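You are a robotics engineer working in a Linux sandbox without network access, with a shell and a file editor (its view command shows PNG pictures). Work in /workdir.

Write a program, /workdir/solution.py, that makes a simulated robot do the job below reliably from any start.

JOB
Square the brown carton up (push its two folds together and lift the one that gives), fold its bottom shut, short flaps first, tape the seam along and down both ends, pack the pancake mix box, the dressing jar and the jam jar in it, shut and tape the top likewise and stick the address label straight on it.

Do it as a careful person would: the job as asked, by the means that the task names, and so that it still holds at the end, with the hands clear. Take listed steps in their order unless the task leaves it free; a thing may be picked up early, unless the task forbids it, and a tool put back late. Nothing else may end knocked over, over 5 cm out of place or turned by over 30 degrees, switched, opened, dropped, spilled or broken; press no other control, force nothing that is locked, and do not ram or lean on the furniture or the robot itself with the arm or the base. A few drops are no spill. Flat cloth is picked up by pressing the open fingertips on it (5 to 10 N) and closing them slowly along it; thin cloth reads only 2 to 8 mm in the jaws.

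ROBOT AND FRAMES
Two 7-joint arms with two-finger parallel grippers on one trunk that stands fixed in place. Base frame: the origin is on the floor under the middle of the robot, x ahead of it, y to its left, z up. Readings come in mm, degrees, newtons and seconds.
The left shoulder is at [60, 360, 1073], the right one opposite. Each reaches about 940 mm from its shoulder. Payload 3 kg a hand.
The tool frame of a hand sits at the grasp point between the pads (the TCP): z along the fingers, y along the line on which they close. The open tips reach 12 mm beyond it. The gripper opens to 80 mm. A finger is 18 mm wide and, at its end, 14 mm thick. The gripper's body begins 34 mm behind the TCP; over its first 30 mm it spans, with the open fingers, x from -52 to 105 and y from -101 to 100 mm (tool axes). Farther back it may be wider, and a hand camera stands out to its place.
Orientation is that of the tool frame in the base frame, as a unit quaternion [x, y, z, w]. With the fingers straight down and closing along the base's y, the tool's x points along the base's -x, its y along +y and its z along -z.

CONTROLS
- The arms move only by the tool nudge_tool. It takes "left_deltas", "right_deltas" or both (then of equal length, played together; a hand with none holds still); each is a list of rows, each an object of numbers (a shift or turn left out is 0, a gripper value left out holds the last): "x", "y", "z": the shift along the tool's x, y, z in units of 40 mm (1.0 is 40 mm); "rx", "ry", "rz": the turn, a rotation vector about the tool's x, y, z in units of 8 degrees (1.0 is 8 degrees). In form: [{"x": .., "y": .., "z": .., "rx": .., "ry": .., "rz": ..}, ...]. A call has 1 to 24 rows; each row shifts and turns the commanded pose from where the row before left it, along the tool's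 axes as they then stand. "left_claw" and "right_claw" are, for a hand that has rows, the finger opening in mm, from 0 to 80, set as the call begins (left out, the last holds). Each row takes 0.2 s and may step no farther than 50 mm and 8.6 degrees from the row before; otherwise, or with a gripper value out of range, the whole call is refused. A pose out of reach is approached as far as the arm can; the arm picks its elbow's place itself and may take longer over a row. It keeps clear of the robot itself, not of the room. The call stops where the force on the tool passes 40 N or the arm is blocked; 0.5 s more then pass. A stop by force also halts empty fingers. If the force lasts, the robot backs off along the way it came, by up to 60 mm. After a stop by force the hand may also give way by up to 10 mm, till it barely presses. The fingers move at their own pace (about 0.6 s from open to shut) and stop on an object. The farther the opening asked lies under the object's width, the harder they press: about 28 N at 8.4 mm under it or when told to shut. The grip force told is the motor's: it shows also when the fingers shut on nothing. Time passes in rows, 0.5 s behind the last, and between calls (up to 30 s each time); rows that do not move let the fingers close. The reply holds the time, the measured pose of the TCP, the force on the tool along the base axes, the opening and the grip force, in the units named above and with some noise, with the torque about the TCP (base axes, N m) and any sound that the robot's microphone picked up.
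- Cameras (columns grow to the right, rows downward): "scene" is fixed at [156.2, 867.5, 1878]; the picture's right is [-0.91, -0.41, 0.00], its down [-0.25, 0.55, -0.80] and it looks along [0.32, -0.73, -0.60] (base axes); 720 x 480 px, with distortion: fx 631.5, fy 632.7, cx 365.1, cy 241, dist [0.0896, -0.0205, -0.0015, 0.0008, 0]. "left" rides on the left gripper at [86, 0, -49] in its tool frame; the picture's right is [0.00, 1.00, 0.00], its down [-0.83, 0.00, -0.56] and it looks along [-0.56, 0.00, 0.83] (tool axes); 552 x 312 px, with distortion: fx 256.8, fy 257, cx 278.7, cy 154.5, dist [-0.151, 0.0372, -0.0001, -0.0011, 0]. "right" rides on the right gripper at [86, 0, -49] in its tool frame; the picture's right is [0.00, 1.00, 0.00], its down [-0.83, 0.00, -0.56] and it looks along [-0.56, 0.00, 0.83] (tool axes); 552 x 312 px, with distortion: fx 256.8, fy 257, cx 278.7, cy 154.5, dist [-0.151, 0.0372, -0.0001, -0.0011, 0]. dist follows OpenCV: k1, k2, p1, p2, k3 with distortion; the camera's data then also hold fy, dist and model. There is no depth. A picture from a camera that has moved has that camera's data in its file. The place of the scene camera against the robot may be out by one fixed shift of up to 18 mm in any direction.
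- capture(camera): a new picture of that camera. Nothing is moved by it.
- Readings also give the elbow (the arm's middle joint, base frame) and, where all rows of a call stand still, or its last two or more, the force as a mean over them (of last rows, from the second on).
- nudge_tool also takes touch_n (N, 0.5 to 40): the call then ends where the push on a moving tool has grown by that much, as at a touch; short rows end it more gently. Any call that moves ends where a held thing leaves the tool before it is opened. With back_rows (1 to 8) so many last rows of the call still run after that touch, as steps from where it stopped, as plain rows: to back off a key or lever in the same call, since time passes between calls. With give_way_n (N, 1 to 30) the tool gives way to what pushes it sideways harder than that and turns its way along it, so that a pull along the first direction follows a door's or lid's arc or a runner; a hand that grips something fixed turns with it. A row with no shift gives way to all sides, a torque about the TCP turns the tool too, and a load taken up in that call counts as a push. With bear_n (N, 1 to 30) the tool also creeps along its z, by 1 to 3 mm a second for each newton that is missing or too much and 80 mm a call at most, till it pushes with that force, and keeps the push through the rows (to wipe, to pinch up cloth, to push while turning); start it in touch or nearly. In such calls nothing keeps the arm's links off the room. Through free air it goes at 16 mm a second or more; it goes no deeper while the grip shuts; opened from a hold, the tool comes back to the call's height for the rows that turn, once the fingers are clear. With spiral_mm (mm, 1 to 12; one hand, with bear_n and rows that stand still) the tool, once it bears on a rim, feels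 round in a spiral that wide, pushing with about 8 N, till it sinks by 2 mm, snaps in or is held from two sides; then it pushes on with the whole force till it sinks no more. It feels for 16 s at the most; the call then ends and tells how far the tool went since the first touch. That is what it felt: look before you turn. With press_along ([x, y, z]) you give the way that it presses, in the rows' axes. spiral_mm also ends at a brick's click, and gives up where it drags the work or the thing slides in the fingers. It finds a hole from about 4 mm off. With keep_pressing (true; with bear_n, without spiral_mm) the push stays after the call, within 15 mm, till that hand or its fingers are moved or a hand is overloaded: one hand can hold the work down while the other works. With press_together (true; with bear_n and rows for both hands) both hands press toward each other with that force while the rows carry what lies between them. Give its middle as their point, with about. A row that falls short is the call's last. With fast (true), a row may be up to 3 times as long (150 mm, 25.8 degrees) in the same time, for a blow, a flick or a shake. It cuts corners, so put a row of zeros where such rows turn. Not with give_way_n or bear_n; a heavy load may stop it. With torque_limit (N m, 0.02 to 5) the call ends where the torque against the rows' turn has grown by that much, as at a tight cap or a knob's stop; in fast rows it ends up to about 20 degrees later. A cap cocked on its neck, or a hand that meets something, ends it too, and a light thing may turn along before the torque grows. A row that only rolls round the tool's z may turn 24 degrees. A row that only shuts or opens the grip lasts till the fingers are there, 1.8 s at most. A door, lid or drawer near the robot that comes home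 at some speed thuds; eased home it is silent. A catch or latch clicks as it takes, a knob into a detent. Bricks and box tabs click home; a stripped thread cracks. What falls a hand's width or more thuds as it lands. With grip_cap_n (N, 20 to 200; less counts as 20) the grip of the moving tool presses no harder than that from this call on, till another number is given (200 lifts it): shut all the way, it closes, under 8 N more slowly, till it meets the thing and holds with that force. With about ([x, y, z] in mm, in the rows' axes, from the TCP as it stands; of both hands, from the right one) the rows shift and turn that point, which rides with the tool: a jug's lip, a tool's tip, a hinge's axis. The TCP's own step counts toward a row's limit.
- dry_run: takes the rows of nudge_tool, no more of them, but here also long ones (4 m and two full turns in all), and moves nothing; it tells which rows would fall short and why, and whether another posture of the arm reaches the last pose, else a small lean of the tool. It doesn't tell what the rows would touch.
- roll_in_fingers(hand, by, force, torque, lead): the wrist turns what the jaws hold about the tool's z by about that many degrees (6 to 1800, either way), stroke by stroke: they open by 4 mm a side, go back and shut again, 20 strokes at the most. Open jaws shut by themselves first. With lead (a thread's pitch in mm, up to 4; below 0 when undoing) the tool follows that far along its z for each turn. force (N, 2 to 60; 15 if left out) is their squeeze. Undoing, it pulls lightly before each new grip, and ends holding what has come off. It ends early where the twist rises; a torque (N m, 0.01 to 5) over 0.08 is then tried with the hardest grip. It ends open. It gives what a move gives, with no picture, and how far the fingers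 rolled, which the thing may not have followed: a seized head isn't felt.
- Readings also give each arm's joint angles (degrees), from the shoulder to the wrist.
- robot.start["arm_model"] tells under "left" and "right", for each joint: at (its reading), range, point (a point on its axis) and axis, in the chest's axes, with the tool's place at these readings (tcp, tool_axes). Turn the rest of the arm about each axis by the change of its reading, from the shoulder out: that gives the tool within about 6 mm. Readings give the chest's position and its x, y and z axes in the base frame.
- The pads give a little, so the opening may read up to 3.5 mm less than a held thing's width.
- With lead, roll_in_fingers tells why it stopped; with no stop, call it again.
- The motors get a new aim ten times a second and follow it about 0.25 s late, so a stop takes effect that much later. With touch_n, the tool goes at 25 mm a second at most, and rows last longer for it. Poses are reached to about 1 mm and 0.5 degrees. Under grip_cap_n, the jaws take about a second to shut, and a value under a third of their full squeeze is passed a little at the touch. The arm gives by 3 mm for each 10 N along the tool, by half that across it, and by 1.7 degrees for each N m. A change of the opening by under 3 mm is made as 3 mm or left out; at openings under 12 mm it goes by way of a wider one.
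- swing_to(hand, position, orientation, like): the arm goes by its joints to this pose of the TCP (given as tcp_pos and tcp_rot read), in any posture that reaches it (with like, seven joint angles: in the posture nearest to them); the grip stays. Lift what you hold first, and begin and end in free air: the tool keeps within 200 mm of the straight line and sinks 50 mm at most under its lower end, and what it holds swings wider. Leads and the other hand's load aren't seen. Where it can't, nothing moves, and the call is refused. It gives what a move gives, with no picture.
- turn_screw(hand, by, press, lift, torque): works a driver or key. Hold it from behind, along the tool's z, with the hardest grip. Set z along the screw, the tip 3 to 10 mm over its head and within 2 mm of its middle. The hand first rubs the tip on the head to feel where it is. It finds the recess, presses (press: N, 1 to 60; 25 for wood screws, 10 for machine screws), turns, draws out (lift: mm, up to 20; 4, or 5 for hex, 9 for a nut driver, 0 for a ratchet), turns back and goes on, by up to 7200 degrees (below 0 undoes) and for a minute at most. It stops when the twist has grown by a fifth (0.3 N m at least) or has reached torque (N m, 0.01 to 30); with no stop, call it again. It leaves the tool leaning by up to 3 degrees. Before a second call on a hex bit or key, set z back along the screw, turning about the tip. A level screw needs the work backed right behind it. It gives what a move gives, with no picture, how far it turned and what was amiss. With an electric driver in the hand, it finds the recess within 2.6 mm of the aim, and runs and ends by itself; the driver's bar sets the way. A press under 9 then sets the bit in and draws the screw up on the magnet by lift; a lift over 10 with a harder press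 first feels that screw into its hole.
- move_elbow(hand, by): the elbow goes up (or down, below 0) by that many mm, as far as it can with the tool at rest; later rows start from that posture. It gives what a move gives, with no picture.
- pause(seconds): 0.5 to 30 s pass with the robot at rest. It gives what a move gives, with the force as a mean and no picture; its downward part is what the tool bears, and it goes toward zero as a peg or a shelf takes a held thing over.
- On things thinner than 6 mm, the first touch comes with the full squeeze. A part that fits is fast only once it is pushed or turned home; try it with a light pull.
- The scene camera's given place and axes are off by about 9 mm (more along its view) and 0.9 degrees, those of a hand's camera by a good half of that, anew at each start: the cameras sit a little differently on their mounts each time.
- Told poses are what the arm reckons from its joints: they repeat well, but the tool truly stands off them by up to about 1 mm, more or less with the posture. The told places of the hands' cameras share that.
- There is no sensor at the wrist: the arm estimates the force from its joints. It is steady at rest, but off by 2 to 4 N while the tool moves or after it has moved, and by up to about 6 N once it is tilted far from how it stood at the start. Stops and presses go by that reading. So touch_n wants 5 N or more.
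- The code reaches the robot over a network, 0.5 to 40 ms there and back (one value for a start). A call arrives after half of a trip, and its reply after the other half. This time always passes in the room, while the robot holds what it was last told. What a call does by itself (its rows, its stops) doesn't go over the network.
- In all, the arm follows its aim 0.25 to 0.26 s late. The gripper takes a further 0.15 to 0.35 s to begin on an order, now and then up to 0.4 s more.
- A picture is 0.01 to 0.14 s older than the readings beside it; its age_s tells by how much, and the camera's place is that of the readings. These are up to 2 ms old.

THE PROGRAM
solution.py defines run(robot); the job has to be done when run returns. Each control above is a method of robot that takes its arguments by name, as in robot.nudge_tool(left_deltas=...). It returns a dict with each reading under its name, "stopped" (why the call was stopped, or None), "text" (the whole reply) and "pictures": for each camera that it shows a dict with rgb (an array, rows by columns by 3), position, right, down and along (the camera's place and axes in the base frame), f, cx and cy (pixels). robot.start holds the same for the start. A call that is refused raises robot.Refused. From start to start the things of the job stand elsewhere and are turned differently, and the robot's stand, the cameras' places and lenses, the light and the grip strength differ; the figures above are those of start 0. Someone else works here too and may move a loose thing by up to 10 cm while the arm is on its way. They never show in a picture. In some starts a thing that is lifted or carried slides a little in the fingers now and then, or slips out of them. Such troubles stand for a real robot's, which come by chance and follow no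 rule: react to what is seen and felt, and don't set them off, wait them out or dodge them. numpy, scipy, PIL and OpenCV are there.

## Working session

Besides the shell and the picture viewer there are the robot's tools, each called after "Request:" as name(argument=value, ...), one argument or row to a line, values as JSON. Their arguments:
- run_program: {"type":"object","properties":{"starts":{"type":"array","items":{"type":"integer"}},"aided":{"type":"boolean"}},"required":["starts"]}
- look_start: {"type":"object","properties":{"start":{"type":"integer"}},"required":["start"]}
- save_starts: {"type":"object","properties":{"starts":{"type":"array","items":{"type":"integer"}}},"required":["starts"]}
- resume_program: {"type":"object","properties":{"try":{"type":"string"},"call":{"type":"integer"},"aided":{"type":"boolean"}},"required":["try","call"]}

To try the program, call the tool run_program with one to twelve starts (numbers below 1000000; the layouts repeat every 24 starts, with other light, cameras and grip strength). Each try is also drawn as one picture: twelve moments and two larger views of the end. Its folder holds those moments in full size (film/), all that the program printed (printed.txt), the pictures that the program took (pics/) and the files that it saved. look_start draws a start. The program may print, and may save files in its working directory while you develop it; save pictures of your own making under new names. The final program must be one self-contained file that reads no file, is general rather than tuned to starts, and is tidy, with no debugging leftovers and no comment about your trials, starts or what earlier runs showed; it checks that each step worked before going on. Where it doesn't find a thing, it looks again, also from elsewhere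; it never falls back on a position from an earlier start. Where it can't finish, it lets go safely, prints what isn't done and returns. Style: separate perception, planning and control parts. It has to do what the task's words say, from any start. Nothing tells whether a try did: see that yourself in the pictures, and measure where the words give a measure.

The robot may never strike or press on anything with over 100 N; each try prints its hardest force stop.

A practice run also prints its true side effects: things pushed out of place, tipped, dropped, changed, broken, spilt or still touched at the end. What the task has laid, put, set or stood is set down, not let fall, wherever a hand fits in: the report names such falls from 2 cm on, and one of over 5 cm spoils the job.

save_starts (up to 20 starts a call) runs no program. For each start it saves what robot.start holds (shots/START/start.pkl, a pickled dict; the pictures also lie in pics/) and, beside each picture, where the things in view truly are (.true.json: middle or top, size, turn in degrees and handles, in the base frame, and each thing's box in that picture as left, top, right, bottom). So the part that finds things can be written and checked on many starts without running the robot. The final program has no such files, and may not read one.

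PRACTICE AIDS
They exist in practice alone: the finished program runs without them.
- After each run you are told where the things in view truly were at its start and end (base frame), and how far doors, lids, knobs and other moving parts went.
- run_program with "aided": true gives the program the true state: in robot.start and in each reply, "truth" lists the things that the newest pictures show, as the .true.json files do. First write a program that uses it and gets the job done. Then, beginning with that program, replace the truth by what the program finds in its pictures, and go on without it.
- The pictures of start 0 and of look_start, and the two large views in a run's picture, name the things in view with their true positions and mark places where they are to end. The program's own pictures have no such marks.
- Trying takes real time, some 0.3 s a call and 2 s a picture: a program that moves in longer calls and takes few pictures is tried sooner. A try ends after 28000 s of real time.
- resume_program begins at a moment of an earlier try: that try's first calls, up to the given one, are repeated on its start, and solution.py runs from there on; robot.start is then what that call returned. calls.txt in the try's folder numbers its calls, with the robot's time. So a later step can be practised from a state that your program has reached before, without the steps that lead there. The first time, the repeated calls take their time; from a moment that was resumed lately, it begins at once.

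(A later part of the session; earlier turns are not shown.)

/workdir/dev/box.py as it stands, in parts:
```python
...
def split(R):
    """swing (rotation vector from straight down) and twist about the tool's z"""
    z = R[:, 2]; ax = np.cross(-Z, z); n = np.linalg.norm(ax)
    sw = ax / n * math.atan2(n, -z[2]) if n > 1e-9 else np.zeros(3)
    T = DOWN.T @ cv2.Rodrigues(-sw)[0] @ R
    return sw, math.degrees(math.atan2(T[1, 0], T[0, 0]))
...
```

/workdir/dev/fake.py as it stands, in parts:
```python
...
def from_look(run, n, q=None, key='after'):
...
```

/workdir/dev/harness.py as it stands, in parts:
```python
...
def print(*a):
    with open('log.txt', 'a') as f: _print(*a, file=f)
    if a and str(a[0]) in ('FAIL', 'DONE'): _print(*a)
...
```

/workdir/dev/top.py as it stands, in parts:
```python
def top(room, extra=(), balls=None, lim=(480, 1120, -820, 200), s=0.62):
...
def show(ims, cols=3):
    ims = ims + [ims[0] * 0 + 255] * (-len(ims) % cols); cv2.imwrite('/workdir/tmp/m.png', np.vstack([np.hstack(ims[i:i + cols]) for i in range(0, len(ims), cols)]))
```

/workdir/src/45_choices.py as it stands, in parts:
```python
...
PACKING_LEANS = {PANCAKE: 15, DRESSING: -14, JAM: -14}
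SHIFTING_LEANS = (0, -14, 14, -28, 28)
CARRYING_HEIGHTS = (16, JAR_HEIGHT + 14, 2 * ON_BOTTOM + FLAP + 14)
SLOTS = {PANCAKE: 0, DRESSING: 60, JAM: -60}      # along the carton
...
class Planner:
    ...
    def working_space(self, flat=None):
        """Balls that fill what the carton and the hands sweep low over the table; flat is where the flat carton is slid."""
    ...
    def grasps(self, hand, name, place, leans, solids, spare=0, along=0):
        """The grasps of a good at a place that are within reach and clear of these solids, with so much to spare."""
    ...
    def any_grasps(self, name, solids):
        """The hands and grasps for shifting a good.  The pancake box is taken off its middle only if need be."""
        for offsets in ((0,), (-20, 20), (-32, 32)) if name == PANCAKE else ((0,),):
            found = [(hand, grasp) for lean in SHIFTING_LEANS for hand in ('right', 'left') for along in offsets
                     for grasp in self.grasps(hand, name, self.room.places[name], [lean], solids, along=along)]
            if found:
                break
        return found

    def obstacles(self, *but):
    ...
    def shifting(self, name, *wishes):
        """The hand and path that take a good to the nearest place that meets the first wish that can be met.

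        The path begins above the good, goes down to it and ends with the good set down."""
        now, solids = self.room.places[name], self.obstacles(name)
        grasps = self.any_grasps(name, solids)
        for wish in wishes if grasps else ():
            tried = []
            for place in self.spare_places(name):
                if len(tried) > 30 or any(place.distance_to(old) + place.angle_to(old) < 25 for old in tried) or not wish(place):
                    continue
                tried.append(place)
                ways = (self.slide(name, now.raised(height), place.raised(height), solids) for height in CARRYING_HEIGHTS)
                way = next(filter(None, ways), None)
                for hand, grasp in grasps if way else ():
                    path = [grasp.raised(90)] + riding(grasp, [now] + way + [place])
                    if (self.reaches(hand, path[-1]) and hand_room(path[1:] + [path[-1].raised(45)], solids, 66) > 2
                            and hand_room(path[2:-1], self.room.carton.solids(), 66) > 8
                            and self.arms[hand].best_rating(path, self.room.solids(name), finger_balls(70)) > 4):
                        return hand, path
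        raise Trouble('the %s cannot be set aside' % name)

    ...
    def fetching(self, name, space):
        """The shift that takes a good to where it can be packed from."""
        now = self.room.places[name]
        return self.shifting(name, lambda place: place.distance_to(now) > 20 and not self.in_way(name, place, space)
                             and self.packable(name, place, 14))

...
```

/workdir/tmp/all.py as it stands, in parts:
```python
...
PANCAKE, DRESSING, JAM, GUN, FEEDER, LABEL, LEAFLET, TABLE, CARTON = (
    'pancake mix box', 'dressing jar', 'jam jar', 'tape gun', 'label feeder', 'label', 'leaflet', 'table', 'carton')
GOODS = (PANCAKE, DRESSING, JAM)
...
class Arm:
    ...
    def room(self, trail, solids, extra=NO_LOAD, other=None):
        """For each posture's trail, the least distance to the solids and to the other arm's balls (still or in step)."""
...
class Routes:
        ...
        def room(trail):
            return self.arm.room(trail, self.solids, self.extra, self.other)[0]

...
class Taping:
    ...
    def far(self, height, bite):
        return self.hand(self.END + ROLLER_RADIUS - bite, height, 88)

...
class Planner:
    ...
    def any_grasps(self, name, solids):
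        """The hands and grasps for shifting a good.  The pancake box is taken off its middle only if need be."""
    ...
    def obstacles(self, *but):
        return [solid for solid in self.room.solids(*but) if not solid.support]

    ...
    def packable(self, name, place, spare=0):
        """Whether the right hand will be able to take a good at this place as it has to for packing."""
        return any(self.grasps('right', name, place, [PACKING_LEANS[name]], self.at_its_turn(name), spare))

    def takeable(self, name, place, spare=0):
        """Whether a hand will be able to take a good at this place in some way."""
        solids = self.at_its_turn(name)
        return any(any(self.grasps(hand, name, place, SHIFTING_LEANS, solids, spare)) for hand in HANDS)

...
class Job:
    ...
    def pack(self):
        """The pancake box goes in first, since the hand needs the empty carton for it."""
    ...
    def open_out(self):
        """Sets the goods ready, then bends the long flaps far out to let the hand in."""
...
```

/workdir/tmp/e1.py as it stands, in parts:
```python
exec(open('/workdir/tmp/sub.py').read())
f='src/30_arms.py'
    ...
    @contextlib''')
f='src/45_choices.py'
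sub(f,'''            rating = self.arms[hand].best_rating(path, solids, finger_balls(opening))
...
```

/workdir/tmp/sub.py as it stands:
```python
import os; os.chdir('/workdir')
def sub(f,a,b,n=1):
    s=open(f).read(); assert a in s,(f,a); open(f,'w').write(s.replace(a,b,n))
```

```bash
cd /workdir && sed -n '/^class Routes/,$p' src/30_arms.py; grep -h "NOTE sunk" runs/089_start*/log.txt | cut -c1-100; for s in 48 49 50 51 55 57 60 62 64 66 68 69; do echo $s; grep -h "NOTE rips" runs/089_start$s/log.txt | cut -c1-160; done
```

```text
class Routes:
    """Finds ways through free air for one arm, from where it stands."""

    HEIGHTS = (0, 960, 1040, 1120, 1200)
    GOOD = 18

    def __init__(self, arm, q, start, solids, extra, other):
        self.arm, self.q, self.start = arm, q, start
        self.solids, self.extra, self.other = solids, extra, other

    def toward(self, goal, rate):
        """Yields (poses before a swing, the swing's posture or None, poses after), the best first.

        rate tells how good the postures are in which the arm may arrive."""
        found, tried = [], set()
        for height in self.HEIGHTS:
            lifted, hover = (pose.at_height(max(height, pose.p[2])) for pose in (self.start, goal))
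            if (lifted.p[2], hover.p[2]) in tried:
                continue
            tried.add((lifted.p[2], hover.p[2]))
            for crossing in self.direct(lifted, hover):
                way = crossing + [goal]
                rating, q = self.travel(self.q, [self.start] + way)
                if rating[0] > 0:
                    rating = min(rating[0], rate(q)[0])
                    if rating >= self.GOOD:
                        yield [], None, way
                    else:
                        found.append((rating, ([], None, way)))
            if 1000 < height < 1200:
                found += self.swings(lifted, hover, goal, rate)
        found.sort(key=lambda entry: -entry[0])
        yield from (route for rating, route in found[:8] if rating > 0)

    def direct(self, lifted, hover):
        """Straight crossings, then ones that bend toward the robot, to the arm's own side or away from the robot."""
        outward = unit(level((lifted.p + hover.p) / 2 - self.arm.shoulder))
        aside = np.cross(Z, outward) * np.sign(self.arm.shoulder[1])
        for bend in (0 * Z, -110 * outward, 160 * aside, 70 * outward, 160 * aside - 110 * outward):
            for crossing in crossings(lifted, hover):
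                shares = np.linspace(0, 1, len(crossing))
                yield [pose.moved(bend * sin(180 * share)) for pose, share in zip(crossing, shares)]

    def travel(self, q, way):
        """Rates a way through free air.  Where it starts or ends near something, it may stay that near."""
        trail, margin = self.arm.follow(q, way, 1)
        if (margin <= 0).all():
            return margin, trail[-1]
        return np.minimum(np.minimum(margin + 8, 30), self.clearness(trail)), trail[-1]

    def clearness(self, trail):
        room, *ends = (self.arm.room(part, self.solids, self.extra, self.other) for part in (trail, trail[:1], trail[-1:]))
        return np.where(room >= np.maximum(np.minimum(*ends), -8) - 1, 30, room - 6)

    def escape(self):
        """The end of a short straight move that frees an arm from a tight spot; or None."""
        def room(trail):
            return self.arm.room(trail, self.solids, self.extra, self.other)[0]

        def freedom(trail):
            return min(room(trail[-1:]), 3 * self.arm.margin(trail[-1])[0], 60)
        now, goals = self.q[None], []
        for way in itertools.product((-1, 0, 1), (-1, 0, 1), (0, 1)):
            goal = self.start.moved(25 * vec(*way))
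            trail, margin = self.arm.follow(self.q, between(self.start, goal, 4), 4)
            if margin[0] > 0 and room(trail) > min(room(now), 8) - 1 and freedom(trail) > freedom(now) + 4:
                goals.append((freedom(trail), goal))
        return max(goals, key=lambda entry: entry[0])[1] if goals else None

    def swings(self, lifted, hover, goal, rate):
        """Rated swings to the pose above the goal or, if that is too far out, to one nearer the shoulder."""
        rating, q = self.travel(self.q, [self.start, lifted])
        inward, found = unit(level(self.arm.shoulder - hover.p)), []
        for above in (hover, hover.moved(110 * inward)) if rating[0] > 0 else ():
            postures = self.arm.postures(above)
            if len(postures) and all(rating <= 0 for rating, _ in found):
                ratings, arrived = self.travel(postures, [above, goal])
                trail = q + (postures - q) * np.linspace(0, 1, 25)[:, None, None]
                ratings = np.min([ratings, rate(arrived), self.clearness(trail) - 8], axis=0) - np.abs(postures - q).max(axis=1) / 60
                found += [(rating, ([lifted], posture, [above, goal])) for rating, posture in zip(ratings, postures)]
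        return found


  NOTE sunk (np.float64(0.0), np.float64(0.0), array([-15.8, -16.3]))
  NOTE sunk (np.float64(-0.1), np.float64(-0.5), array([-14.2, -14.5]))
  NOTE sunk (np.float64(-0.1), np.float64(-0.5), array([-17.3, -18.9]))
  NOTE sunk (np.float64(0.5), np.float64(1.6), array([-19. , -20.2]))
  NOTE sunk (np.float64(0.1), np.float64(0.5), array([-14.2, -14.5]))
  NOTE sunk (np.float64(0.1), np.float64(0.5), array([-13.9, -14.1]))
  NOTE sunk (np.float64(-0.3), np.float64(-1.0), array([-10.2, -12.5]))
  NOTE sunk (np.float64(0.0), np.float64(0.0), array([ -9.7, -12.1]))
  NOTE sunk (np.float64(0.4), np.float64(2.1), array([ -9.7, -12.1]))
  NOTE sunk (np.float64(-0.1), np.float64(-2.2), array([ -9., -10.]))
  NOTE sunk (np.float64(0.1), np.float64(0.5), array([-15.2, -15.6]))
  NOTE sunk (np.float64(0.3), np.float64(1.3), array([-15.2, -15.6]))
  NOTE sunk (np.float64(0.5), np.float64(2.4), array([-26.3, -26.5]))
  NOTE sunk (np.float64(0.1), np.float64(1.3), array([-25. , -24.5]))
  NOTE sunk (np.float64(0.1), np.float64(3.2), array([-20.5, -21.3]))
  NOTE sunk (np.float64(-20.6), np.float64(-89.1), array([-20.6, -21.2]))
  NOTE sunk (np.float64(5.1), np.float64(26.8), array([-21.9, -23.3]))
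  NOTE sunk (np.float64(8.2), np.float64(39.9), array([-21.5, -23.8]))
  NOTE sunk (np.float64(0.4), np.float64(4.4), array([-22.6, -24.4]))
  NOTE sunk (np.float64(0.2), np.float64(8.7), array([-21. , -21.8]))
  NOTE sunk (np.float64(-0.0), np.float64(-0.6), array([-7.2, -9. ]))
  NOTE sunk (np.float64(0.3), np.float64(-0.6), array([-6.9, -8.5]))
  NOTE sunk (np.float64(-0.3), np.float64(-0.5), array([-11.2,  -9.7]))
  NOTE sunk (np.float64(0.2), np.float64(2.0), array([-11.3, -11.2]))
  NOTE sunk (np.float64(0.1), np.float64(1.0), array([-12.5, -12. ]))
  NOTE sunk (np.float64(-0.2), np.float64(0.1), array([-12.4, -13.5]))
48
  NOTE rips ([(True, np.float64(4.5)), (True, np.float64(4.5)), (True, np.float64(4.5))], 'rrrrrrrrrrrrr', True, np.float64(4.5), [])
  NOTE rips ([(True, np.float64(3.0)), (True, np.float64(3.0)), (True, np.float64(3.0))], 'rrrrrrrrrrrrr', True, np.float64(4.5), [])
49
  NOTE rips ([(True, np.float64(6.0)), (True, np.float64(6.0)), (True, np.float64(6.0))], 'rrrrrrrrrrrrr', True, np.float64(4.5), [])
  NOTE rips ([(True, np.float64(3.0)), (True, np.float64(3.0)), (True, np.float64(3.0))], 'rrrrrrrrrrrrr', True, np.float64(4.5), [])
50
  NOTE rips ([(True, np.float64(6.0)), (True, np.float64(6.0)), (True, np.float64(6.0))], 'rrrrrrrrrrrr', True, np.float64(4.5), [])
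  NOTE rips ([(True, np.float64(4.5)), (True, np.float64(4.5)), (True, np.float64(4.5))], 'rrrrrrrrrrrrr', True, np.float64(4.5), ['snap', 'rip'])
51
  NOTE rips ([(True, np.float64(6.0)), (True, np.float64(6.0)), (True, np.float64(6.0))], 'rrrrrrrrrrrrr', True, np.float64(4.5), [])
  NOTE rips ([(True, np.float64(4.5)), (True, np.float64(4.5)), (True, np.float64(4.5))], 'rrrrrrrrrrrrrr', True, np.float64(4.5), [])
55
  NOTE rips ([(True, np.float64(6.0)), (True, np.float64(6.0)), (True, np.float64(7.5))], 'rrrrrrrrrrrr', True, np.float64(4.5), [])
  NOTE rips ([(True, np.float64(3.0)), (True, np.float64(3.0)), (True, np.float64(3.0))], 'rrrrrrrrrrrrr', True, np.float64(4.5), [])
57
  NOTE rips ([(True, np.float64(6.0)), (True, np.float64(6.0)), (True, np.float64(6.0))], 'rrrrrrrrrrrrr', True, np.float64(4.5), [])
  NOTE rips ([(True, np.float64(6.0)), (True, np.float64(6.0)), (True, np.float64(6.0))], 'rrrrrrrrrrrrr', True, np.float64(4.5), [])
60
  NOTE rips ([(True, np.float64(6.0)), (True, np.float64(6.0)), (True, np.float64(9.0))], 'rrrrrrrrrrrr', True, np.float64(4.5), [])
  NOTE rips ([(True, np.float64(4.5)), (True, np.float64(4.5)), (True, np.float64(4.5))], 'rrrrrrrrrrrrrr', True, np.float64(4.5), [])
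62
  NOTE rips ([(False, 4.5), (False, 6.0), (False, 7)], 'rrrrrrrrrrrr', True, np.float64(4.5), [])
  NOTE rips ([(False, 4.5), (False, 6.0), (False, 7)], 'rrrrrrrrrrrr', True, np.float64(6.0), [])
  NOTE rips ([(False, 4.5), (False, 6.0), (False, 7)], 'rrrrrrrrrrr', True, np.float64(7.5), [])
64
  NOTE rips ([(True, np.float64(4.5)), (True, np.float64(4.5)), (True, np.float64(6.0))], 'rrrrrrrrrrrrr', True, np.float64(4.5), [])
  NOTE rips ([(True, np.float64(3.0)), (True, np.float64(3.0)), (True, np.float64(3.0))], 'rrrrrrrrrrrrrr', True, np.float64(4.5), [])
66
  NOTE rips ([(False, 4.5), (True, np.float64(9.0)), (True, np.float64(10.5))], 'rrrrrrrrrrrrr', True, np.float64(4.5), [])
  NOTE rips ([(True, np.float64(7.5)), (True, np.float64(9.0)), (True, np.float64(10.5))], 'rrrrrrrrrrrrr', True, np.float64(6.0), [])
  NOTE rips ([(True, np.float64(7.5)), (True, np.float64(9.0)), (True, np.float64(10.5))], 'rrrrrrrrrrrrr', True, np.float64(4.5), [])
68
  NOTE rips ([(True, np.float64(6.0)), (True, np.float64(6.0)), (True, np.float64(7.5))], 'rrrrrrrrrrrrr', True, np.float64(4.5), [])
69
```

```bash
cd /workdir && tail -22 runs/089_start68/log.txt | cut -c1-220; sed -n 14,27p runs/089_start62/log.txt | cut -c1-220; sed -n 172,188p runs/089_start62/calls.txt | tr '\n' ';'; cat > tmp/t28.py <<'E'
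import sys; sys.argv.append('-v')
exec(open('/workdir/dev/fake.py').read().split("if __name__")[0])
exec(open('/workdir/dev/top.py').read())
r, job = from_look('089_start68', 33)
P = job.planner; pl = job.room.places
for n in GOODS: print(n, pl[n].p, pl[n].yaw, 'takeable', P.takeable(n, pl[n], 6), P.takeable(n, pl[n], 0), 'packable', P.packable(n, pl[n], 4), P.packable(n, pl[n], 0), 'grasps', len(P.any_grasps(n, P.obstacles(n))))
show([top(job.room)], 1)
E
OMP_NUM_THREADS=1 python3 tmp/t28.py
```

```text
== 4 return_gun 600 call 214
   22 t620 r   tape 77/86 [ 802.7 -415.6] 106   
   23 t636 r   tape 67/103 [ 803.8 -416. ] 107   
   24 t674 r   tape 86/86 [ 941.7 -564.9] 86   
== 5 turn_over 674 call 232
   25 t681   cart 112/143 cart 97/212 [ 640.7 -206.1] -1.7 [90 90 90 90] 87.8   
   26 t730   cart 128/154 cart 33/117 [ 661.1 -215.9] 0.2  87.8   
   27 t774   cart 256/309 cart 104/237 [ 646.2 -216. ] 0.3 [ 1  1  0 -1] 92.2   
== 6 open_out 774 call 261
   28 t794 r   jam  15/15 [831.5  59. ] 0   
   29 t809 l   jam  10/17 [827.3  54.8] 0   
   30 t813 state [ 28.  67. -11.  56.  13.  44.  -5.] [-26. -27.   2. 141.   1.  65. -24.]
  TROUBLE the jam jar is not in the fingers [('take', 2124)]
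   31 t832 r   jam  15/15 [856.2  -1.4] 0  BY 65 
   32 t832 state [ 38. -35. -15. 147.  -9.  68.  29.] [  2.  22.  30.  96. -13.  57.   8.]
  TROUBLE the jam jar cannot be set aside [('open_out', 2450), ('shift', 2208), ('carry', 2177), ('approach', 2081), ('fetching', 1674), ('shifting', 1661)]
   33 t837 state [ 38. -35. -15. 147.  -9.  68.  29.] [-26. -27.   3. 141.   2.  65. -25.]
  TROUBLE the jam jar cannot be shifted [('open_out', 2450), ('shift', 2209)]
   34 t838 state [ 38. -35. -15. 147.  -9.  68.  29.] [-26. -27.   3. 141.   2.  65. -25.]
  TROUBLE the jam jar cannot be shifted [('open_out', 2450), ('shift', 2209)]
FAIL the jam jar cannot be shifted
 t840 L [ 400.4  228.9 1099.9] F[ 0.3  1.1 -0.2] w38.1 R [ 430.5 -519.5 1099.8] F[-0.6  0.5  0.7] w80.1
    7 t212 r   tape 86/86 [ 915.6 -607.8] 90   
    8 t228 r   tape 77/103 [ 917.4 -607.5] 90   
    9 t257 r   tape 83/86 [ 794.3 -480.5] 87   
   10 t264   cart 264/392 cart 188/397 [ 641.1 -214.1] -0.5 [-1  0  2 -3] 86.0   
   11 t311   cart 244/355 [ 641.6 -211.8] -0.9 [-1 55 -1 -3] 87.2   
   12 t349   cart 249/311 [ 646.  -214.2] -0.9 [-2 56 -1 56] 87.3   
   13 t422   cart 98/101 [ 644.8 -206.5] -1.2 [90 90 90 90] 87.8   
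   14 t427 r   tape 84/86 [ 794.5 -480.6] 87   
   15 t436 r   tape 56/69 [ 794.5 -481. ] 87   
   16 t444 seat [ 2.  -1.2 21.8] [-0.5  1.   1.6] 21.9 None
  NOTE sunk (np.float64(0.1), np.float64(3.2), array([-20.5, -21.3]))
   17 t465 start [ 1.7 -1.6 19.8] [-2.4 -0.3 -2.4] 21.9 None
  NOTE rips ([(False, 4.5), (False, 6.0), (False, 7)], 'rrrrrrrrrrrr', True, np.float64(4.5), [])
   18 t529 near [ 3.2  3.  18.4] [-8.5  0.3 -2.8] 21.9 None
172 441.0 s nudge_tool;173 442.9 s nudge_tool;174 444.5 s nudge_tool;175 444.5 s capture;176 445.4 s capture;177 446.5 s nudge_tool;178 448.8 s nudge_tool;179 450.4 s nudge_tool;180 453.6 s dry_run;181 458.9 s nudge_tool;182 462.2 s nudge_tool;183 465.0 s nudge_tool;184 465.0 s capture;185 465.7 s capture;186 466.4 s nudge_tool;187 467.5 s nudge_tool;188 468.2 s nudge_tool;pancake mix box [735.  21. 740.] 93.40252413156192 takeable True True packable True True grasps 10
dressing jar [639.  65. 740.] 1.6812503654384965e-08 takeable True True packable True True grasps 174
jam jar [856.  -1. 740.] 9.547252124515422e-09 takeable False False packable False False grasps 0
```

View /workdir/tmp/m.png

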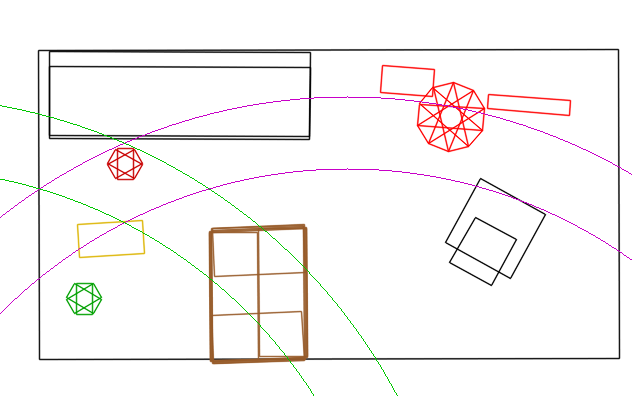

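```bash
cd /workdir && cat src/15_things.py | sed -n 1,126p; grep -n "def good_grasp" -A16 src/40_plans.py; grep -n "HAND_BALLS\s*=" -B2 -A14 src/*.py | head -60
```

```text
# ---------------------------------------------------------------------------------------------
# The shapes of the things
# ---------------------------------------------------------------------------------------------

CAMERA_SLANT = 34
CAMERA = Pose((86, 0, -49), turn(Y, -CAMERA_SLANT) @ turn(Z, 90))      # in the tool frame
NO_LOAD = np.zeros((0, 4))                      # lists of balls hold x, y, z and radius

CARD, LENGTH, WIDTH, FLAP = 3.5, 210, 150, 75.5
LONG_HINGE, SHORT_HINGE = 50.5, 47.0            # from the middle of the walls
RIGHT, FAR, LEFT, NEAR = range(4)               # the walls; left and right are the long ones
ON_FLAPS, ON_BOTTOM = LONG_HINGE + FLAP, LONG_HINGE + CARD / 2      # height of the middle over the table
SHUT, SPRUNG = (90, 90, 90, 90), (45, 88, 52, 88)      # the flaps' angles when shut, and when let go without tape


class Carton:
    """The carton: x along its long walls, y across them, z toward the flaps that are worked on."""

    def __init__(self, pose, upper=(0, 0, 0, 0), lower=(0, 0, 0, 0), skew=90, taped=False):
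        self.pose, self.upper, self.lower, self.skew, self.taped = pose, tuple(upper), tuple(lower), skew, taped

    def changed(self, **values):
        return Carton(**{**vars(self), **values})

    def with_flap(self, wall, angle):
        return self.changed(upper=[angle if k == wall else old for k, old in enumerate(self.upper)])

    @staticmethod
    def lying(floor, skew):
        """The carton on the long wall whose middle is floor, with its z toward -x of floor."""
        return Carton(floor @ Pose((0, -cos(skew) * WIDTH / 2, sin(skew) * WIDTH / 2 + CARD), np.column_stack([-Y, Z, -X])), skew=skew)

    def sheared(self, skew):
        return Carton.lying(self.floor(), skew) if self.lies() else self.changed(skew=skew)

    def stands(self):
        return self.pose.z[2] > 0.5

    def lies(self):
        return self.pose.y[2] > 0.5

    def floor(self):
        """The frame on the table under a lying carton."""
        return self.pose @ Carton.lying(Pose((0, 0, 0)), self.skew).pose.inverse()

    def lid(self):
        """The frame in the middle of the upper face of the shut carton."""
        return self.pose @ Pose((0, 0, ON_BOTTOM))

    def wall(self, k):
        """The middle of a wall: y outward, z along the tube."""
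        ring = [X * x * LENGTH / 2 + heading(self.skew) * y * WIDTH / 2 for x, y in ((-1, -1), (1, -1), (1, 1), (-1, 1))]
        along = unit(ring[(k + 1) % 4] - ring[k])
        outward = np.cross(along, Z)
        middle = (ring[k] + ring[(k + 1) % 4]) / 2 + outward * CARD / 2
        return self.pose @ Pose(middle, np.column_stack([-along, outward, Z]))

    def flap(self, k, angle=None, end=1):
        """The middle of a flap's hinge: y along its outer face's normal, z toward its free edge."""
        angle = (self.upper if end > 0 else self.lower)[k] if angle is None else angle
        hinge = SHORT_HINGE if k % 2 else LONG_HINGE
        return self.wall(k) @ Pose((0, 0, end * hinge), turn(Y, 90 - 90 * end) @ turn(X, angle))

    def holds(self, place):
        return self.lower == SHUT and (np.abs(self.pose.inner(place.p)[:2]) < (LENGTH / 2, WIDTH / 2)).all()

    def solids(self):
        plates = []
        for k in range(4):
            half, hinge = (WIDTH / 2, SHORT_HINGE) if k % 2 else (LENGTH / 2, LONG_HINGE)
            plates.append(block((-half, half), (-CARD / 2, CARD / 2), (-hinge, hinge)).placed(self.wall(k)))
            plates += [block((2 - half, half - 2), (-CARD / 2, CARD / 2), (0, FLAP)).placed(self.flap(k, end=end))
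                       for end in (1, -1)]
        return plates


# The other things have their frame on the table under their middle.
PANCAKE, DRESSING, JAM, GUN, FEEDER, LABEL, LEAFLET, TABLE, CARTON = (
    'pancake mix box', 'dressing jar', 'jam jar', 'tape gun', 'label feeder', 'label', 'leaflet', 'table', 'carton')
GOODS = (PANCAKE, DRESSING, JAM)
PANCAKE_SIZE, JAR_RADIUS, JAR_HEIGHT = (105, 54, 42), 25, 65
GUN_HUB, GUN_ROLLER, GUN_GRIP = vec(37.5, 12.5, 53), vec(141.5, -49, 27), vec(-32, -17, 29)
ROLLER_RADIUS, HANDLE_WIDTH, KNOB_WIDTH, TAPE_WIDTH = 12.5, 22, 27.5, 48
FEEDER_HEIGHT, LABEL_LENGTH, LABEL_WIDTH = 75, 114, 76
LABEL_END = vec(-83, 0, FEEDER_HEIGHT)          # the middle of the label's free end, in the feeder's frame
TABLE_DEPTH, TABLE_WIDTH = 499, 935             # x of the table points from its near edge to the wall
BEFORE_ROBOT = Pose((780, -260, 740))           # where the table is looked for, at the height of its top
JAR_SHAPE = [Solid(Pose((0, 0, JAR_HEIGHT / 2), turn(Z, angle)), (2 * JAR_RADIUS, 26, JAR_HEIGHT)) for angle in (0, 60, 120)]
SHAPES = {
    PANCAKE: [Solid(Pose((0, 0, PANCAKE_SIZE[2] / 2)), PANCAKE_SIZE)],
    DRESSING: JAR_SHAPE,
    JAM: JAR_SHAPE,
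    GUN: [Solid(Pose(GUN_HUB * (1, 1, 0) + 28 * Z, turn(Z, angle)), (105, 34, 56)) for angle in range(0, 180, 36)]
    + [block((-153, -20), (-29, -5), (12, 46)), block((70, 154), (-62, -18), (0, 54))],
    FEEDER: [block((-59, 59), (-60, 60), (0, FEEDER_HEIGHT)), block((-84, 0), (-38, 38), (FEEDER_HEIGHT - 3, FEEDER_HEIGHT + 3))],
    LEAFLET: [Solid(Pose((-14, 0, 145), turn(Y, 19.5)), (14, 420, 310)), block((-68, 68), (-210, 210), (0, 25))],
    TABLE: [block((-TABLE_DEPTH / 2, TABLE_DEPTH / 2), (-TABLE_WIDTH / 2, TABLE_WIDTH / 2), (-60, 0), support=True),
            block((TABLE_DEPTH / 2, 900), (-2000, 2000), (-740, 1500))],
}


class Room:
    """What is known to stand where."""

    def __init__(self):
        self.places = {}
        self.carton = None
        self.barred = []            # poses to which a hand has found no way

    def bars(self, pose):
        return any(pose.distance_to(other) + pose.angle_to(other) < 12 for other in self.barred)

    @contextlib.contextmanager
    def without(self, names):
        """The room as it would be without these things."""
        hidden = {name: self.places.pop(name) for name in names}
        try:
            yield
        finally:
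            self.places.update(hidden)

    def solids(self, *but):
        found = [solid.placed(pose) for name, pose in self.places.items() if name not in but for solid in SHAPES[name]]
        return found + (self.carton.solids() if self.carton and CARTON not in but else [])


290:def good_grasp(name, place, camera_side, lean):
291-    """The fingertips near the top of a good, which leaves the hand high above it."""
292-    height, aside = (PANCAKE_SIZE[2] - (5 if lean else 0), 0) if name == PANCAKE else (JAR_HEIGHT - 1, -lean / 5)
293-    return Pose(place.at(0, 0, height) + camera_side * aside, leaning(camera_side, lean))
294-
295-
296-def hub_hold(gun, azimuth, lean, short):
297-    """The fingertips on both sides of the gun's low knob, or pressed on its roll so far short of the knob."""
298-    outward = heading(azimuth)
299-    ahead, depth = (-short, 7) if short else (ramp(lean, (10, 20, 45), (-5, -1.5, 2)), 1)
300-    return Pose.touching(gun.outer(GUN_HUB) + outward * ahead - Z * depth, leaning(outward, lean), TIP_FAR_SIDE)
301-
302-
303-def flat_press(floor, depth):
304-    """The open fingertips on the middle of the flat carton."""
305-    return Pose.touching(floor.at(0, -WIDTH / 2, 12 - depth), leaning(-floor.x, 0), 12 * Z)
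306-
src/30_arms.py-4-
src/30_arms.py-5-TIP_CAMERA_SIDE, TIP_FAR_SIDE = vec(9, 0, 12), vec(-9, 0, 12)      # edges of the fingertips, tool frame
src/30_arms.py:6:HAND_BALLS = np.array(                                             # x, y, z, radius in the tool frame
src/30_arms.py-7-    [(0, y, -56, 24) for y in range(-80, 81, 20)]
src/30_arms.py-8-    + [(0, -78, -84, 24), (0, -45, -85, 30), (0, 0, -85, 32), (0, 45, -85, 30), (0, 80, -86, 24), (-38, 0, -58, 19), (-38, 0, -72, 19),
src/30_arms.py-9-       (88, 0, -62, 25), (52, 0, -75, 15), (0, 0, -125, 46), (0, -55, -122, 32), (0, 55, -122, 32),
src/30_arms.py-10-       (0, 0, -170, 48), (0, 0, -210, 54)], float)
src/30_arms.py-11-STRAIGHT_ELBOW = 30            # the fourth joint's reading when the arm is stretched
src/30_arms.py-12-ENOUGH_MARGIN = 22             # degrees from the joints' limits beyond which nothing is gained
src/30_arms.py-13-ENOUGH_ROOM = 25               # mm from obstacles beyond which nothing is gained
src/30_arms.py-14-STRIDE = 35, 9                 # mm and degrees between the poses at which a path is checked
src/30_arms.py-15-
src/30_arms.py-16-
src/30_arms.py-17-def finger_balls(opening):
src/30_arms.py-18-    return np.array([(0, side * (opening / 2 + out), z, radius) for side in (-1, 1)
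src/30_arms.py-19-                     for out, z, radius in ((7, 3, 9), (9, -10, 11), (13, -24, 13))], float)
src/30_arms.py-20-
```

```bash
cd /workdir && python3 - <<'E'
exec(open('/workdir/tmp/sub.py').read())
f='src/45_choices.py'
sub(f,"SHIFTING_LEANS = (0, -14, 14, -28, 28)\n","SHIFTING_LEANS, FAR_LEANS = (0, -14, 14, -28, 28), (-38, 38, -48, 48)\n")
sub(f,'''        """The hands and grasps for shifting a good.  The pancake box is taken off its middle only if need be."""
        for offsets in ((0,), (-20, 20), (-32, 32)) if name == PANCAKE else ((0,),):
            found = [(hand, grasp) for lean in SHIFTING_LEANS for hand in ('right', 'left') for along in offsets
                     for grasp in self.grasps(hand, name, self.room.places[name], [lean], solids, along=along)]
            if found:
                break
        return found
''','''        """Lists of hands and grasps for shifting a good: the plain ones, those off the pancake box's middle, those that lean far."""
        for leans, offsets in itertools.product((SHIFTING_LEANS, FAR_LEANS), ((0,), (-20, 20), (-32, 32)) if name == PANCAKE else ((0,),)):
            found = [(hand, grasp) for lean in leans for hand in ('right', 'left') for along in offsets
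                     for grasp in self.grasps(hand, name, self.room.places[name], [lean], solids, along=along)]
            if found:
                yield found
''')
sub(f,'''        grasps = self.any_grasps(name, solids)
        for wish in wishes if grasps else ():
''','''        for grasps, wish in ((grasps, wish) for grasps in self.any_grasps(name, solids) for wish in wishes):
''')
E
cat > tmp/t28.py <<'E'
import sys, time; sys.argv.append('-v')
exec(open('/workdir/dev/fake.py').read().split("if __name__")[0])
exec(open('/workdir/dev/top.py').read())
r, job = from_look('089_start68', 33)
P = job.planner; pl = job.room.places
t=time.time()
for g in P.any_grasps(JAM, P.obstacles(JAM)): print(len(g), [(h, round(np.degrees(np.arccos(-x.z[2])))) for h, x in g][:30])
hand, path = P.fetching(JAM, P.working_space()); print(hand, [p.p for p in path[:2]+path[-1:]], path[1].z, path[1].x, time.time()-t)
try: job.open_out(); job.pack(); print('ok', r.moves)
except Trouble as e: print('T', e)
E
OMP_NUM_THREADS=1 python3 tmp/t28.py; sed -n 1,200p dev/fake.py | cut -c1-220
```

```text
15 [('right', 38), ('right', 38), ('right', 38), ('right', 38), ('right', 38), ('left', 38), ('left', 38), ('left', 38), ('right', 48), ('right', 48), ('right', 48), ('left', 48), ('left', 48), ('left', 48), ('left', 48)]
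right [array([849.,   1., 894.]), array([849.,   1., 804.]), array([609.,  -7., 804.])] [ 1. -0. -1.] [ 1. -0.  1.] 1.0444982051849365
  no way right [ 431. -519. 1100.] -> [805. -24. 988.] other gap 0
   no posture at [805. -24. 988.]
   no posture at [805. -24. 988.]
  from [[-26. -27.   3. 141.   2.  65. -25.]]
   q [-26. -27.   3. 141.   2.  65. -25.] arm 216 margin -99 j4 at 18/19 []
   q [-26. -27.   3. 141.   2.  65. -25.] arm 210 margin -99 j4 at 20/21 []
   q [-26. -27.   3. 141.   2.  65. -25.] arm 246 margin -99 j4 at 20/21 []
   q [-26. -27.   3. 141.   2.  65. -25.] arm 250 margin -99 j4 at 18/19 []
   q [-26. -27.   3. 141.   2.  65. -25.] arm 211 margin -99 j4 at 19/20 []
  no way right [ 431. -519. 1100.] -> [825. -85. 976.] other gap 0
   no posture at [825. -85. 976.]
   no posture at [825. -85. 976.]
  from [[-26. -27.   3. 141.   2.  65. -25.]]
   q [-26. -27.   3. 141.   2.  65. -25.] arm 264 margin -99 j4 at 19/20 []
   q [-26. -27.   3. 141.   2.  65. -25.] arm 271 margin -99 j7 at 40/41 []
   q [-26. -27.   3. 141.   2.  65. -25.] arm 266 margin -99 j4 at 20/21 []
   q [-26. -27.   3. 141.   2.  65. -25.] arm 292 margin -99 j7 at 28/29 []
   q [-26. -27.   3. 141.   2.  65. -25.] arm 260 margin -99 j4 at 21/22 []
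   q [-26. -27.   3. 141.   2.  65. -25.] arm 265 margin -99 j7 at 41/42 []
   q [-26. -27.   3. 141.   2.  65. -25.] arm 258 margin -99 j4 at 19/20 []
   q [-26. -27.   3. 141.   2.  65. -25.] arm 269 margin -99 j7 at 40/41 []
   q [-26. -27.   3. 141.   2.  65. -25.] arm 263 margin -99 j4 at 21/22 []
   q [-26. -27.   3. 141.   2.  65. -25.] arm 260 margin -99 j7 at 41/42 []
  no way right [ 431. -519. 1100.] -> [773.  30. 976.] other gap 0
   no posture at [773.  30. 976.]
   no posture at [773.  30. 976.]
  from [[-26. -27.   3. 141.   2.  65. -25.]]
   q [-26. -27.   3. 141.   2.  65. -25.] arm 154 margin -99 j4 at 22/23 []
   q [-26. -27.   3. 141.   2.  65. -25.] arm 157 margin -99 j4 at 22/23 []
   q [-26. -27.   3. 141.   2.  65. -25.] arm 150 margin -99 j4 at 23/24 []
   q [-26. -27.   3. 141.   2.  65. -25.] arm 148 margin -99 j4 at 22/23 []
   q [-26. -27.   3. 141.   2.  65. -25.] arm 156 margin -99 j4 at 21/22 []
  no way right [ 431. -519. 1100.] -> [ 767.   -8. 1008.] other gap 0
   no posture at [ 767.   -8. 1008.]
   no posture at [ 767.   -8. 1008.]
  from [[-26. -27.   3. 141.   2.  65. -25.]]
   q [-26. -27.   3. 141.   2.  65. -25.] arm 195 margin -99 j4 at 19/20 []
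   q [-26. -27.   3. 141.   2.  65. -25.] arm 198 margin -99 j4 at 20/21 []
   q [-26. -27.   3. 141.   2.  65. -25.] arm 190 margin -99 j4 at 22/23 []
   q [-26. -27.   3. 141.   2.  65. -25.] arm 191 margin -99 j4 at 20/21 []
   q [-26. -27.   3. 141.   2.  65. -25.] arm 193 margin -99 j4 at 20/21 []
  no way right [ 431. -519. 1100.] -> [804. -52. 983.] other gap 0
   no posture at [804. -52. 983.]
   no posture at [804. -52. 983.]
  from [[-26. -27.   3. 141.   2.  65. -25.]]
   q [-26. -27.   3. 141.   2.  65. -25.] arm 221 margin -99 j4 at 19/20 []
   q [-26. -27.   3. 141.   2.  65. -25.] arm 241 margin -99 j7 at 44/45 []
   q [-26. -27.   3. 141.   2.  65. -25.] arm 225 margin -99 j4 at 20/21 []
   q [-26. -27.   3. 141.   2.  65. -25.] arm 188 margin -99 j7 at 44/45 []
   q [-26. -27.   3. 141.   2.  65. -25.] arm 213 margin -99 j4 at 21/22 []
   q [-26. -27.   3. 141.   2.  65. -25.] arm 241 margin -99 j7 at 44/45 []
   q [-26. -27.   3. 141.   2.  65. -25.] arm 207 margin -99 j4 at 20/21 []
   q [-26. -27.   3. 141.   2.  65. -25.] arm 240 margin -99 j7 at 43/44 []
   q [-26. -27.   3. 141.   2.  65. -25.] arm 221 margin -99 j4 at 20/21 []
   q [-26. -27.   3. 141.   2.  65. -25.] arm 225 margin -99 j7 at 45/46 []
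ok ['j', 'p*', 'd*', 'j*']
"""kinematic stand-in: python3 dev/fake.py layout [steps]"""
import os, sys, glob, pickle, json, time, traceback
exec(compile(''.join(open(f).read() for f in sorted(glob.glob('/workdir/src/*.py'))), '/workdir/tmp/all.py', 'exec'))
open('/workdir/tmp/all.py', 'w').write(''.join(open(f).read() for f in sorted(glob.glob('/workdir/src/*.py'))))
np.set_printoptions(precision=0, suppress=True, linewidth=200)
class Fake:
    class Refused(Exception): pass
    def __init__(s, layout):
        s.start = d = pickle.load(open(f'/workdir/shots/{layout}/start.pkl', 'rb'))
        chest = Pose(d['chest position'], np.array(d['chest axes'], float).T)
        s.arms = {h: Arm(d['arm_model'][h], chest) for h in HANDS}
        s.q = {h: np.array([d[h + '_joint angles']], float) for h in HANDS}; s.w = {h: 80. for h in HANDS}
        s.cmd = {h: s.pose(h) for h in HANDS}; s.t = 0; s.calls = 0; s.reset(); s.start.update(s.reply())
    def reset(s): s.margin = {h: (99, 0) for h in HANDS}; s.gap = 999; s.room = {h: (999, '') for h in HANDS}; s.swings = 0
    def pose(s, h): p, R, *_ = s.arms[h].chain(s.q[h]); return Pose(p[0], R[0])
    def reply(s):
        r = dict(stopped=None, text='heard: snap rip rip rip rip', clock=s.t); s.calls += 1
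        for h in HANDS:
            P = s.pose(h); v = to_rotvec(P.R); a = np.linalg.norm(v) + 1e-12
            r.update({h + '_tcp_pos': P.p, h + '_tcp_rot': [*(v / a * math.sin(a / 2)), math.cos(a / 2)], h + '_contact_force': [0, 0, 0], h + '_width': s.w[h], h + '_joint angles': s.q[h][0]})
        return r
    def watch(s):
        B = {h: s.arms[h].balls(s.q[h], s.job.mover.loads[h]) for h in HANDS}
        (a, ra), (b, rb) = B['left'], B['right']
        D = np.linalg.norm(a[0][:, None] - b[0][None], axis=2) - ra[:, None] - rb[None]
        if D.min() < s.gap: s.gap = D.min(); s.where = [f.lineno for f in traceback.extract_stack() if f.filename.endswith('all.py')][:2], [int(i) for i in np.unravel_index(D.argmin(), D.shape)]
        for h in HANDS:
            m = np.minimum(s.q[h] - s.arms[h].limits[:, 0], s.arms[h].limits[:, 1] - s.q[h])[0]; s.margin[h] = min(s.margin[h], (round(m.min()), int(m.argmin()) + 1))
            n = 6 + len(HAND_BALLS)
            for name, P in s.job.room.places.items():
                s.room[h] = min(s.room[h], (round(float(clearance(B[h][0][0][:n], [x.placed(P) for x in SHAPES[name]], B[h][1][:n]))), name[:5]))
    def nudge_tool(s, **k):
        hs = [h for h in HANDS if h + '_deltas' in k]
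        for h in hs: s.w[h] = k.get(h + '_claw', s.w[h]); s.w[h] += 9 * (s.w[h] == KNOB_WIDTH - 9)
        for i in range(len(k[hs[0] + '_deltas'])):
            for h in hs:
                r = k[h + '_deltas'][i]; g = lambda n: r.get(n, 0)
                s.cmd[h] = s.cmd[h] @ Pose(vec(g('x'), g('y'), g('z')) * 40, from_rotvec(np.radians(vec(g('rx'), g('ry'), g('rz')) * 8)))
                for _ in range(3): s.q[h] = np.clip(s.arms[h].nearer(s.q[h], s.cmd[h])[0], s.arms[h].limits[:, 0] - [0, 0, 0, 6, 0, 0, 0], s.arms[h].limits[:, 1])
            s.t += 0.2
            if i % 2 == 0 or i == len(k[hs[0] + '_deltas']) - 1: s.watch()
        s.t += 0.6; return s.reply()
    def swing_to(s, hand, position, orientation, like):
        *ax, w = orientation; n = np.linalg.norm(ax) + 1e-12
        s.cmd[hand] = Pose(position, from_rotvec(np.array(ax) / n * 2 * math.atan2(n, w))); s.q[hand] = np.array([like]); s.t += 4; s.swings += 1; return s.reply()
    def dry_run(s, **k): return dict(text='')
    def pause(s, seconds): s.t += seconds; return s.reply()
    def capture(s, camera): return dict(s.reply(), pictures={camera: {}})
def truth(layout):
    T = {}
    for f in glob.glob(f'/workdir/shots/{layout}/pics/*true.json') + glob.glob(f'/workdir/runs/005_start{layout}/truth.json') + glob.glob(f'/workdir/dev/truth{layout}.json'):
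        d = json.load(open(f))
        for t in d if isinstance(d, list) else d['things']: T[t['name']] = t
    for f in sorted(glob.glob(f'/workdir/runs/0[78]*_start{layout}/look00[12].pkl')):
        for k, t in pickle.load(open(f, 'rb'))['truth'].items():
            if k == 'red tape gun': T.setdefault(k, t)
    return T
class FakeEyes:
    def __init__(s, room, layout): s.room, s.layout = room, layout
    def survey(s, views):
        S = pickle.load(open('/workdir/dev/surveys.pkl', 'rb')).get(s.layout); rs = np.random.RandomState(int(os.environ.get('SEED', 0))); j = lambda: rs.normal(0, 1, 3) * (1.5, 1.5, 0.4) * ('SEED' in os.environ)
        if S:
            s.room.places.update({n: shifted(Pose(*P), j()) for n, P in S['places'].items()}); c = S['carton']; s.room.carton = Carton(shifted(Pose(*c['pose']), j()), skew=c['skew']); return True
        T = truth(s.layout); P = s.room.places
        P.update({TABLE: Pose((792, -331, 740)), LEAFLET: Pose((971, -120, 740)), GUN: Pose.upright((917, -606, 740), 90)})
        L = T['address label']; P[FEEDER] = Pose.upright(vec(*L['centre'][:2], 740) + heading(L['yaw'] + 90) * 26, L['yaw'] + 90)
        for n, k in [(GUN, 'red tape gun'), (LEAFLET, LEAFLET)] + [(g, g) for g in GOODS]:
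            if k in T: P[n] = Pose.upright((*T[k]['centre'][:2], 740), 0 if 'jar' in n else T[k]['yaw'] + 90 * (n == LEAFLET))
        t = T['brown carton inside']; s.room.carton = Carton.lying(Pose.upright(vec(*t['top'][:2], 740) + heading(t['yaw'] + 90) * 45, t['yaw'] + 90), 2)
        return True
    def calibrate(s, views): s.n = len(views)
    def locate(s, name, view): return True
    def inspect(s, views, *a): return True
    def gun_seat(s, p): return np.zeros(2)
    def seek_label(s, p): return s.room.carton.lid()
def expect(condition, complaint):
    if not condition and any(w in complaint for w in ('reach', 'no way')): raise Trouble(complaint)
def lab(*a): pass
snap = st = chk = lab
def note(k, t): k == 'trouble' and print('  trouble', t)
def why(job, hand, path, handled=(), extra=NO_LOAD, q=None):
    arm = job.mover.arms[hand]; q = arm.postures(path[0]) if q is None else q
    if not len(q): print('   no posture at', path[0].p); return
    trail, margin = arm.follow(q, path)
    for i in np.argsort(-margin)[:3]:
        tr = trail[:, i]; m = np.minimum(tr - arm.limits[:, 0], arm.limits[:, 1] - tr); k, j = np.unravel_index(m.argmin(), m.shape)
        mid, rad = arm.balls(tr, extra); out = []
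        things = {n: [x.placed(P) for x in SHAPES[n]] for n, P in job.room.places.items()}; things[CARTON] = job.room.carton.solids()
        for n, S in things.items():
            if n in handled: continue
            d = np.min([(x.distance(mid) - rad)[:, :len(rad) - len(extra) * x.support] for x in S if not x.support or len(S) == 1] or [np.full((1, 1), 999)], axis=0) if n != TABLE else (S[0].distance(mid) - rad)[:, :len(
            a, b = np.unravel_index(d.argmin(), d.shape)
            if d.min() < 15: out.append('%s %.0f step %d ball %d' % (n, d.min(), a, b))
        print('   q', q[i], 'arm %.0f' % arm.room(tr[:, None], [], extra, job.mover.other_arm(hand))[0], 'margin %.0f j%d at %d/%d' % (margin[i], j + 1, k, len(tr)), out)
_reach = Mover.reach
def reach(self, hand, path, handled=(), claw=None, step=45, beside=None, later=()):
    try: return _reach(self, hand, path, handled, claw, step, beside, later)
    except Trouble:
        job = self.body.robot.job; ex = np.vstack([self.loads[hand], finger_balls(self.body.opening(hand))])
        if len(path) > 1 or '-v' in sys.argv:
            print('  no way', hand, self.body.aim[hand].p, '->', path[0].p, 'other gap', len(self.arms[hand].postures(path[0])) and self.arms[hand].room(self.arms[hand].postures(path[0])[None], [], ex, self.other_arm(han
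            if '-v' in sys.argv:
                R = Routes(self.arms[hand], self.body.joints(hand), self.body.aim[hand], self.room.solids(), ex, self.other_arm(hand)); print('  from', R.q)
                for hgt in (1040,):
                    lifted, hover = (pose.at_height(max(hgt, pose.p[2])) for pose in (R.start, path[0]))
                    for cr in R.direct(lifted, hover): why(job, hand, [R.start] + cr + list(path), (), ex, R.q)
        raise
Mover.reach = reach
def make(layout):
    robot = Fake(layout); job = robot.job = Job(robot); job.eyes = FakeEyes(job.room, layout); job.planner.job = job; return robot, job
STEPS = 'survey square_up stand_up close return_gun turn_over open_out pack gather close return_gun label'.split()
_carry = Job.carry
def carry(job, name, plan):
    _carry(job, name, plan); job.body.robot.moves.append(name[0] + ('' if job.room.places[name].p[2] < 742 else '*'))
Job.carry = carry
_drag = Planner.gun_dragging
def drag(s, way):
    t = time.time(); path, pinched = _drag(s, way); lean = math.degrees(math.acos(-path[2].z[2]))
    s.job.body.robot.moves.append('G%s%d/%d(%.0f,%.0f,l%.0f,%.0fs)' % ('' if pinched else 'F', len(path) - 3, len(way), way[0].distance_to(way[-1]), wrap(way[-1].yaw - way[0].yaw), lean, time.time() - t)); return path, p
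Planner.gun_dragging = drag
_take = Job.take
def take(job, hand, name, grasp, width, claw):
    _take(job, hand, name, grasp, width, claw); job.body.robot.w[hand] = width
Job.take = take
def save(job, layout, k):
    r = job.body.robot; pk = lambda P: (P.p, P.R); c = job.room.carton
    pickle.dump((r.q, r.w, {h: pk(r.cmd[h]) for h in HANDS}, {n: pk(P) for n, P in job.room.places.items()}, c and (pk(c.pose), c.upper, c.lower, c.skew, c.taped), job.gun_home and pk(job.gun_home), job.holding), open(f'
def load(layout, k):
    r, job = make(layout); r.q, r.w, cmd, places, c, home, job.holding = pickle.load(open(f'/workdir/tmp/st/{layout}_{k}.pkl', 'rb'))
    r.cmd = {h: Pose(*cmd[h]) for h in HANDS}; job.body.aim = dict(r.cmd); job.body.reading.update(r.reply()); job.gun_home = home and Pose(*home); r.moves = []
    job.room.places.update({n: Pose(*P) for n, P in places.items()}); job.room.carton = c and Carton(Pose(*c[0]), *c[1:]); return r, job
def from_look(run, n, q=None, key='after'):
    d = pickle.load(open(glob.glob(f'/workdir/runs/{run}/look{n:03d}.pkl')[0], 'rb')); r, job = make(int(run.split('start')[1]) % 24); s = d[key]; c = s['carton']; r.moves = []
    job.room.places.update({n: Pose(*P) for n, P in s['places'].items()}); job.room.carton = Carton(Pose(*c['pose']), c['upper'], c['lower'], c['skew'])
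    job.gun_home = d['home'] and Pose(*d['home']); job.holding = d['holding']
    if 'q' in d: r.q, r.w = dict(d['q']), dict(d['w'])
    else:
        for h, P in (('left', PARKS['left']), ('right', Pose(*d['tool']))):
            Q = r.arms[h].postures(P); r.q[h] = Q[[np.abs(Q[:, [2, 4]]).sum(axis=1).argmin()]]
    r.q.update({h: np.array([v], float) for h, v in (q or {}).items()}); sync(r, job); return r, job
def sync(r, job): r.cmd = {h: r.pose(h) for h in HANDS}; job.body.aim = dict(r.cmd); job.body.reading.update(r.reply())
if __name__ == '__main__':
    quiet = '-q' in sys.argv
    for arg in [a for a in sys.argv[1:] if a[0] != '-']:
        layout, first, last = ([int(a) for a in arg.split(':')] + [0, 99])[:3] if ':' not in arg else ([int(a) for a in arg.split(':')] * 1 + [int(arg.split(':')[1])])[:3]
        robot, job = load(layout, first) if first else make(layout)
        for k, name in list(enumerate(STEPS))[first:last + 1]:
            save(job, layout, k); layout_ = layout
            robot.reset(); t = time.time(); robot.moves = getattr(robot, 'moves', [])
            try: getattr(job, name)()
            except Trouble as e:
                print('%d:%d' % (layout, k), name, 'TROUBLE', e, [(f.name, f.lineno) for f in traceback.extract_tb(e.__traceback__)[1:]]); break
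            bad = min(m[0] for m in robot.margin.values()) < 10 or robot.gap < -2 or min(r[0] for r in robot.room.values()) < -1
            if bad or not quiet: print('%d:%d' % (layout, k), '%-9s t%4.0f n%3d cpu%3.0f swings %d gap %3.0f' % (name, robot.t, robot.calls, time.time() - t, robot.swings, robot.gap), *robot.margin.values(), *robot.room.
        print(layout, 'end', round(robot.t), robot.calls, *robot.moves)
```

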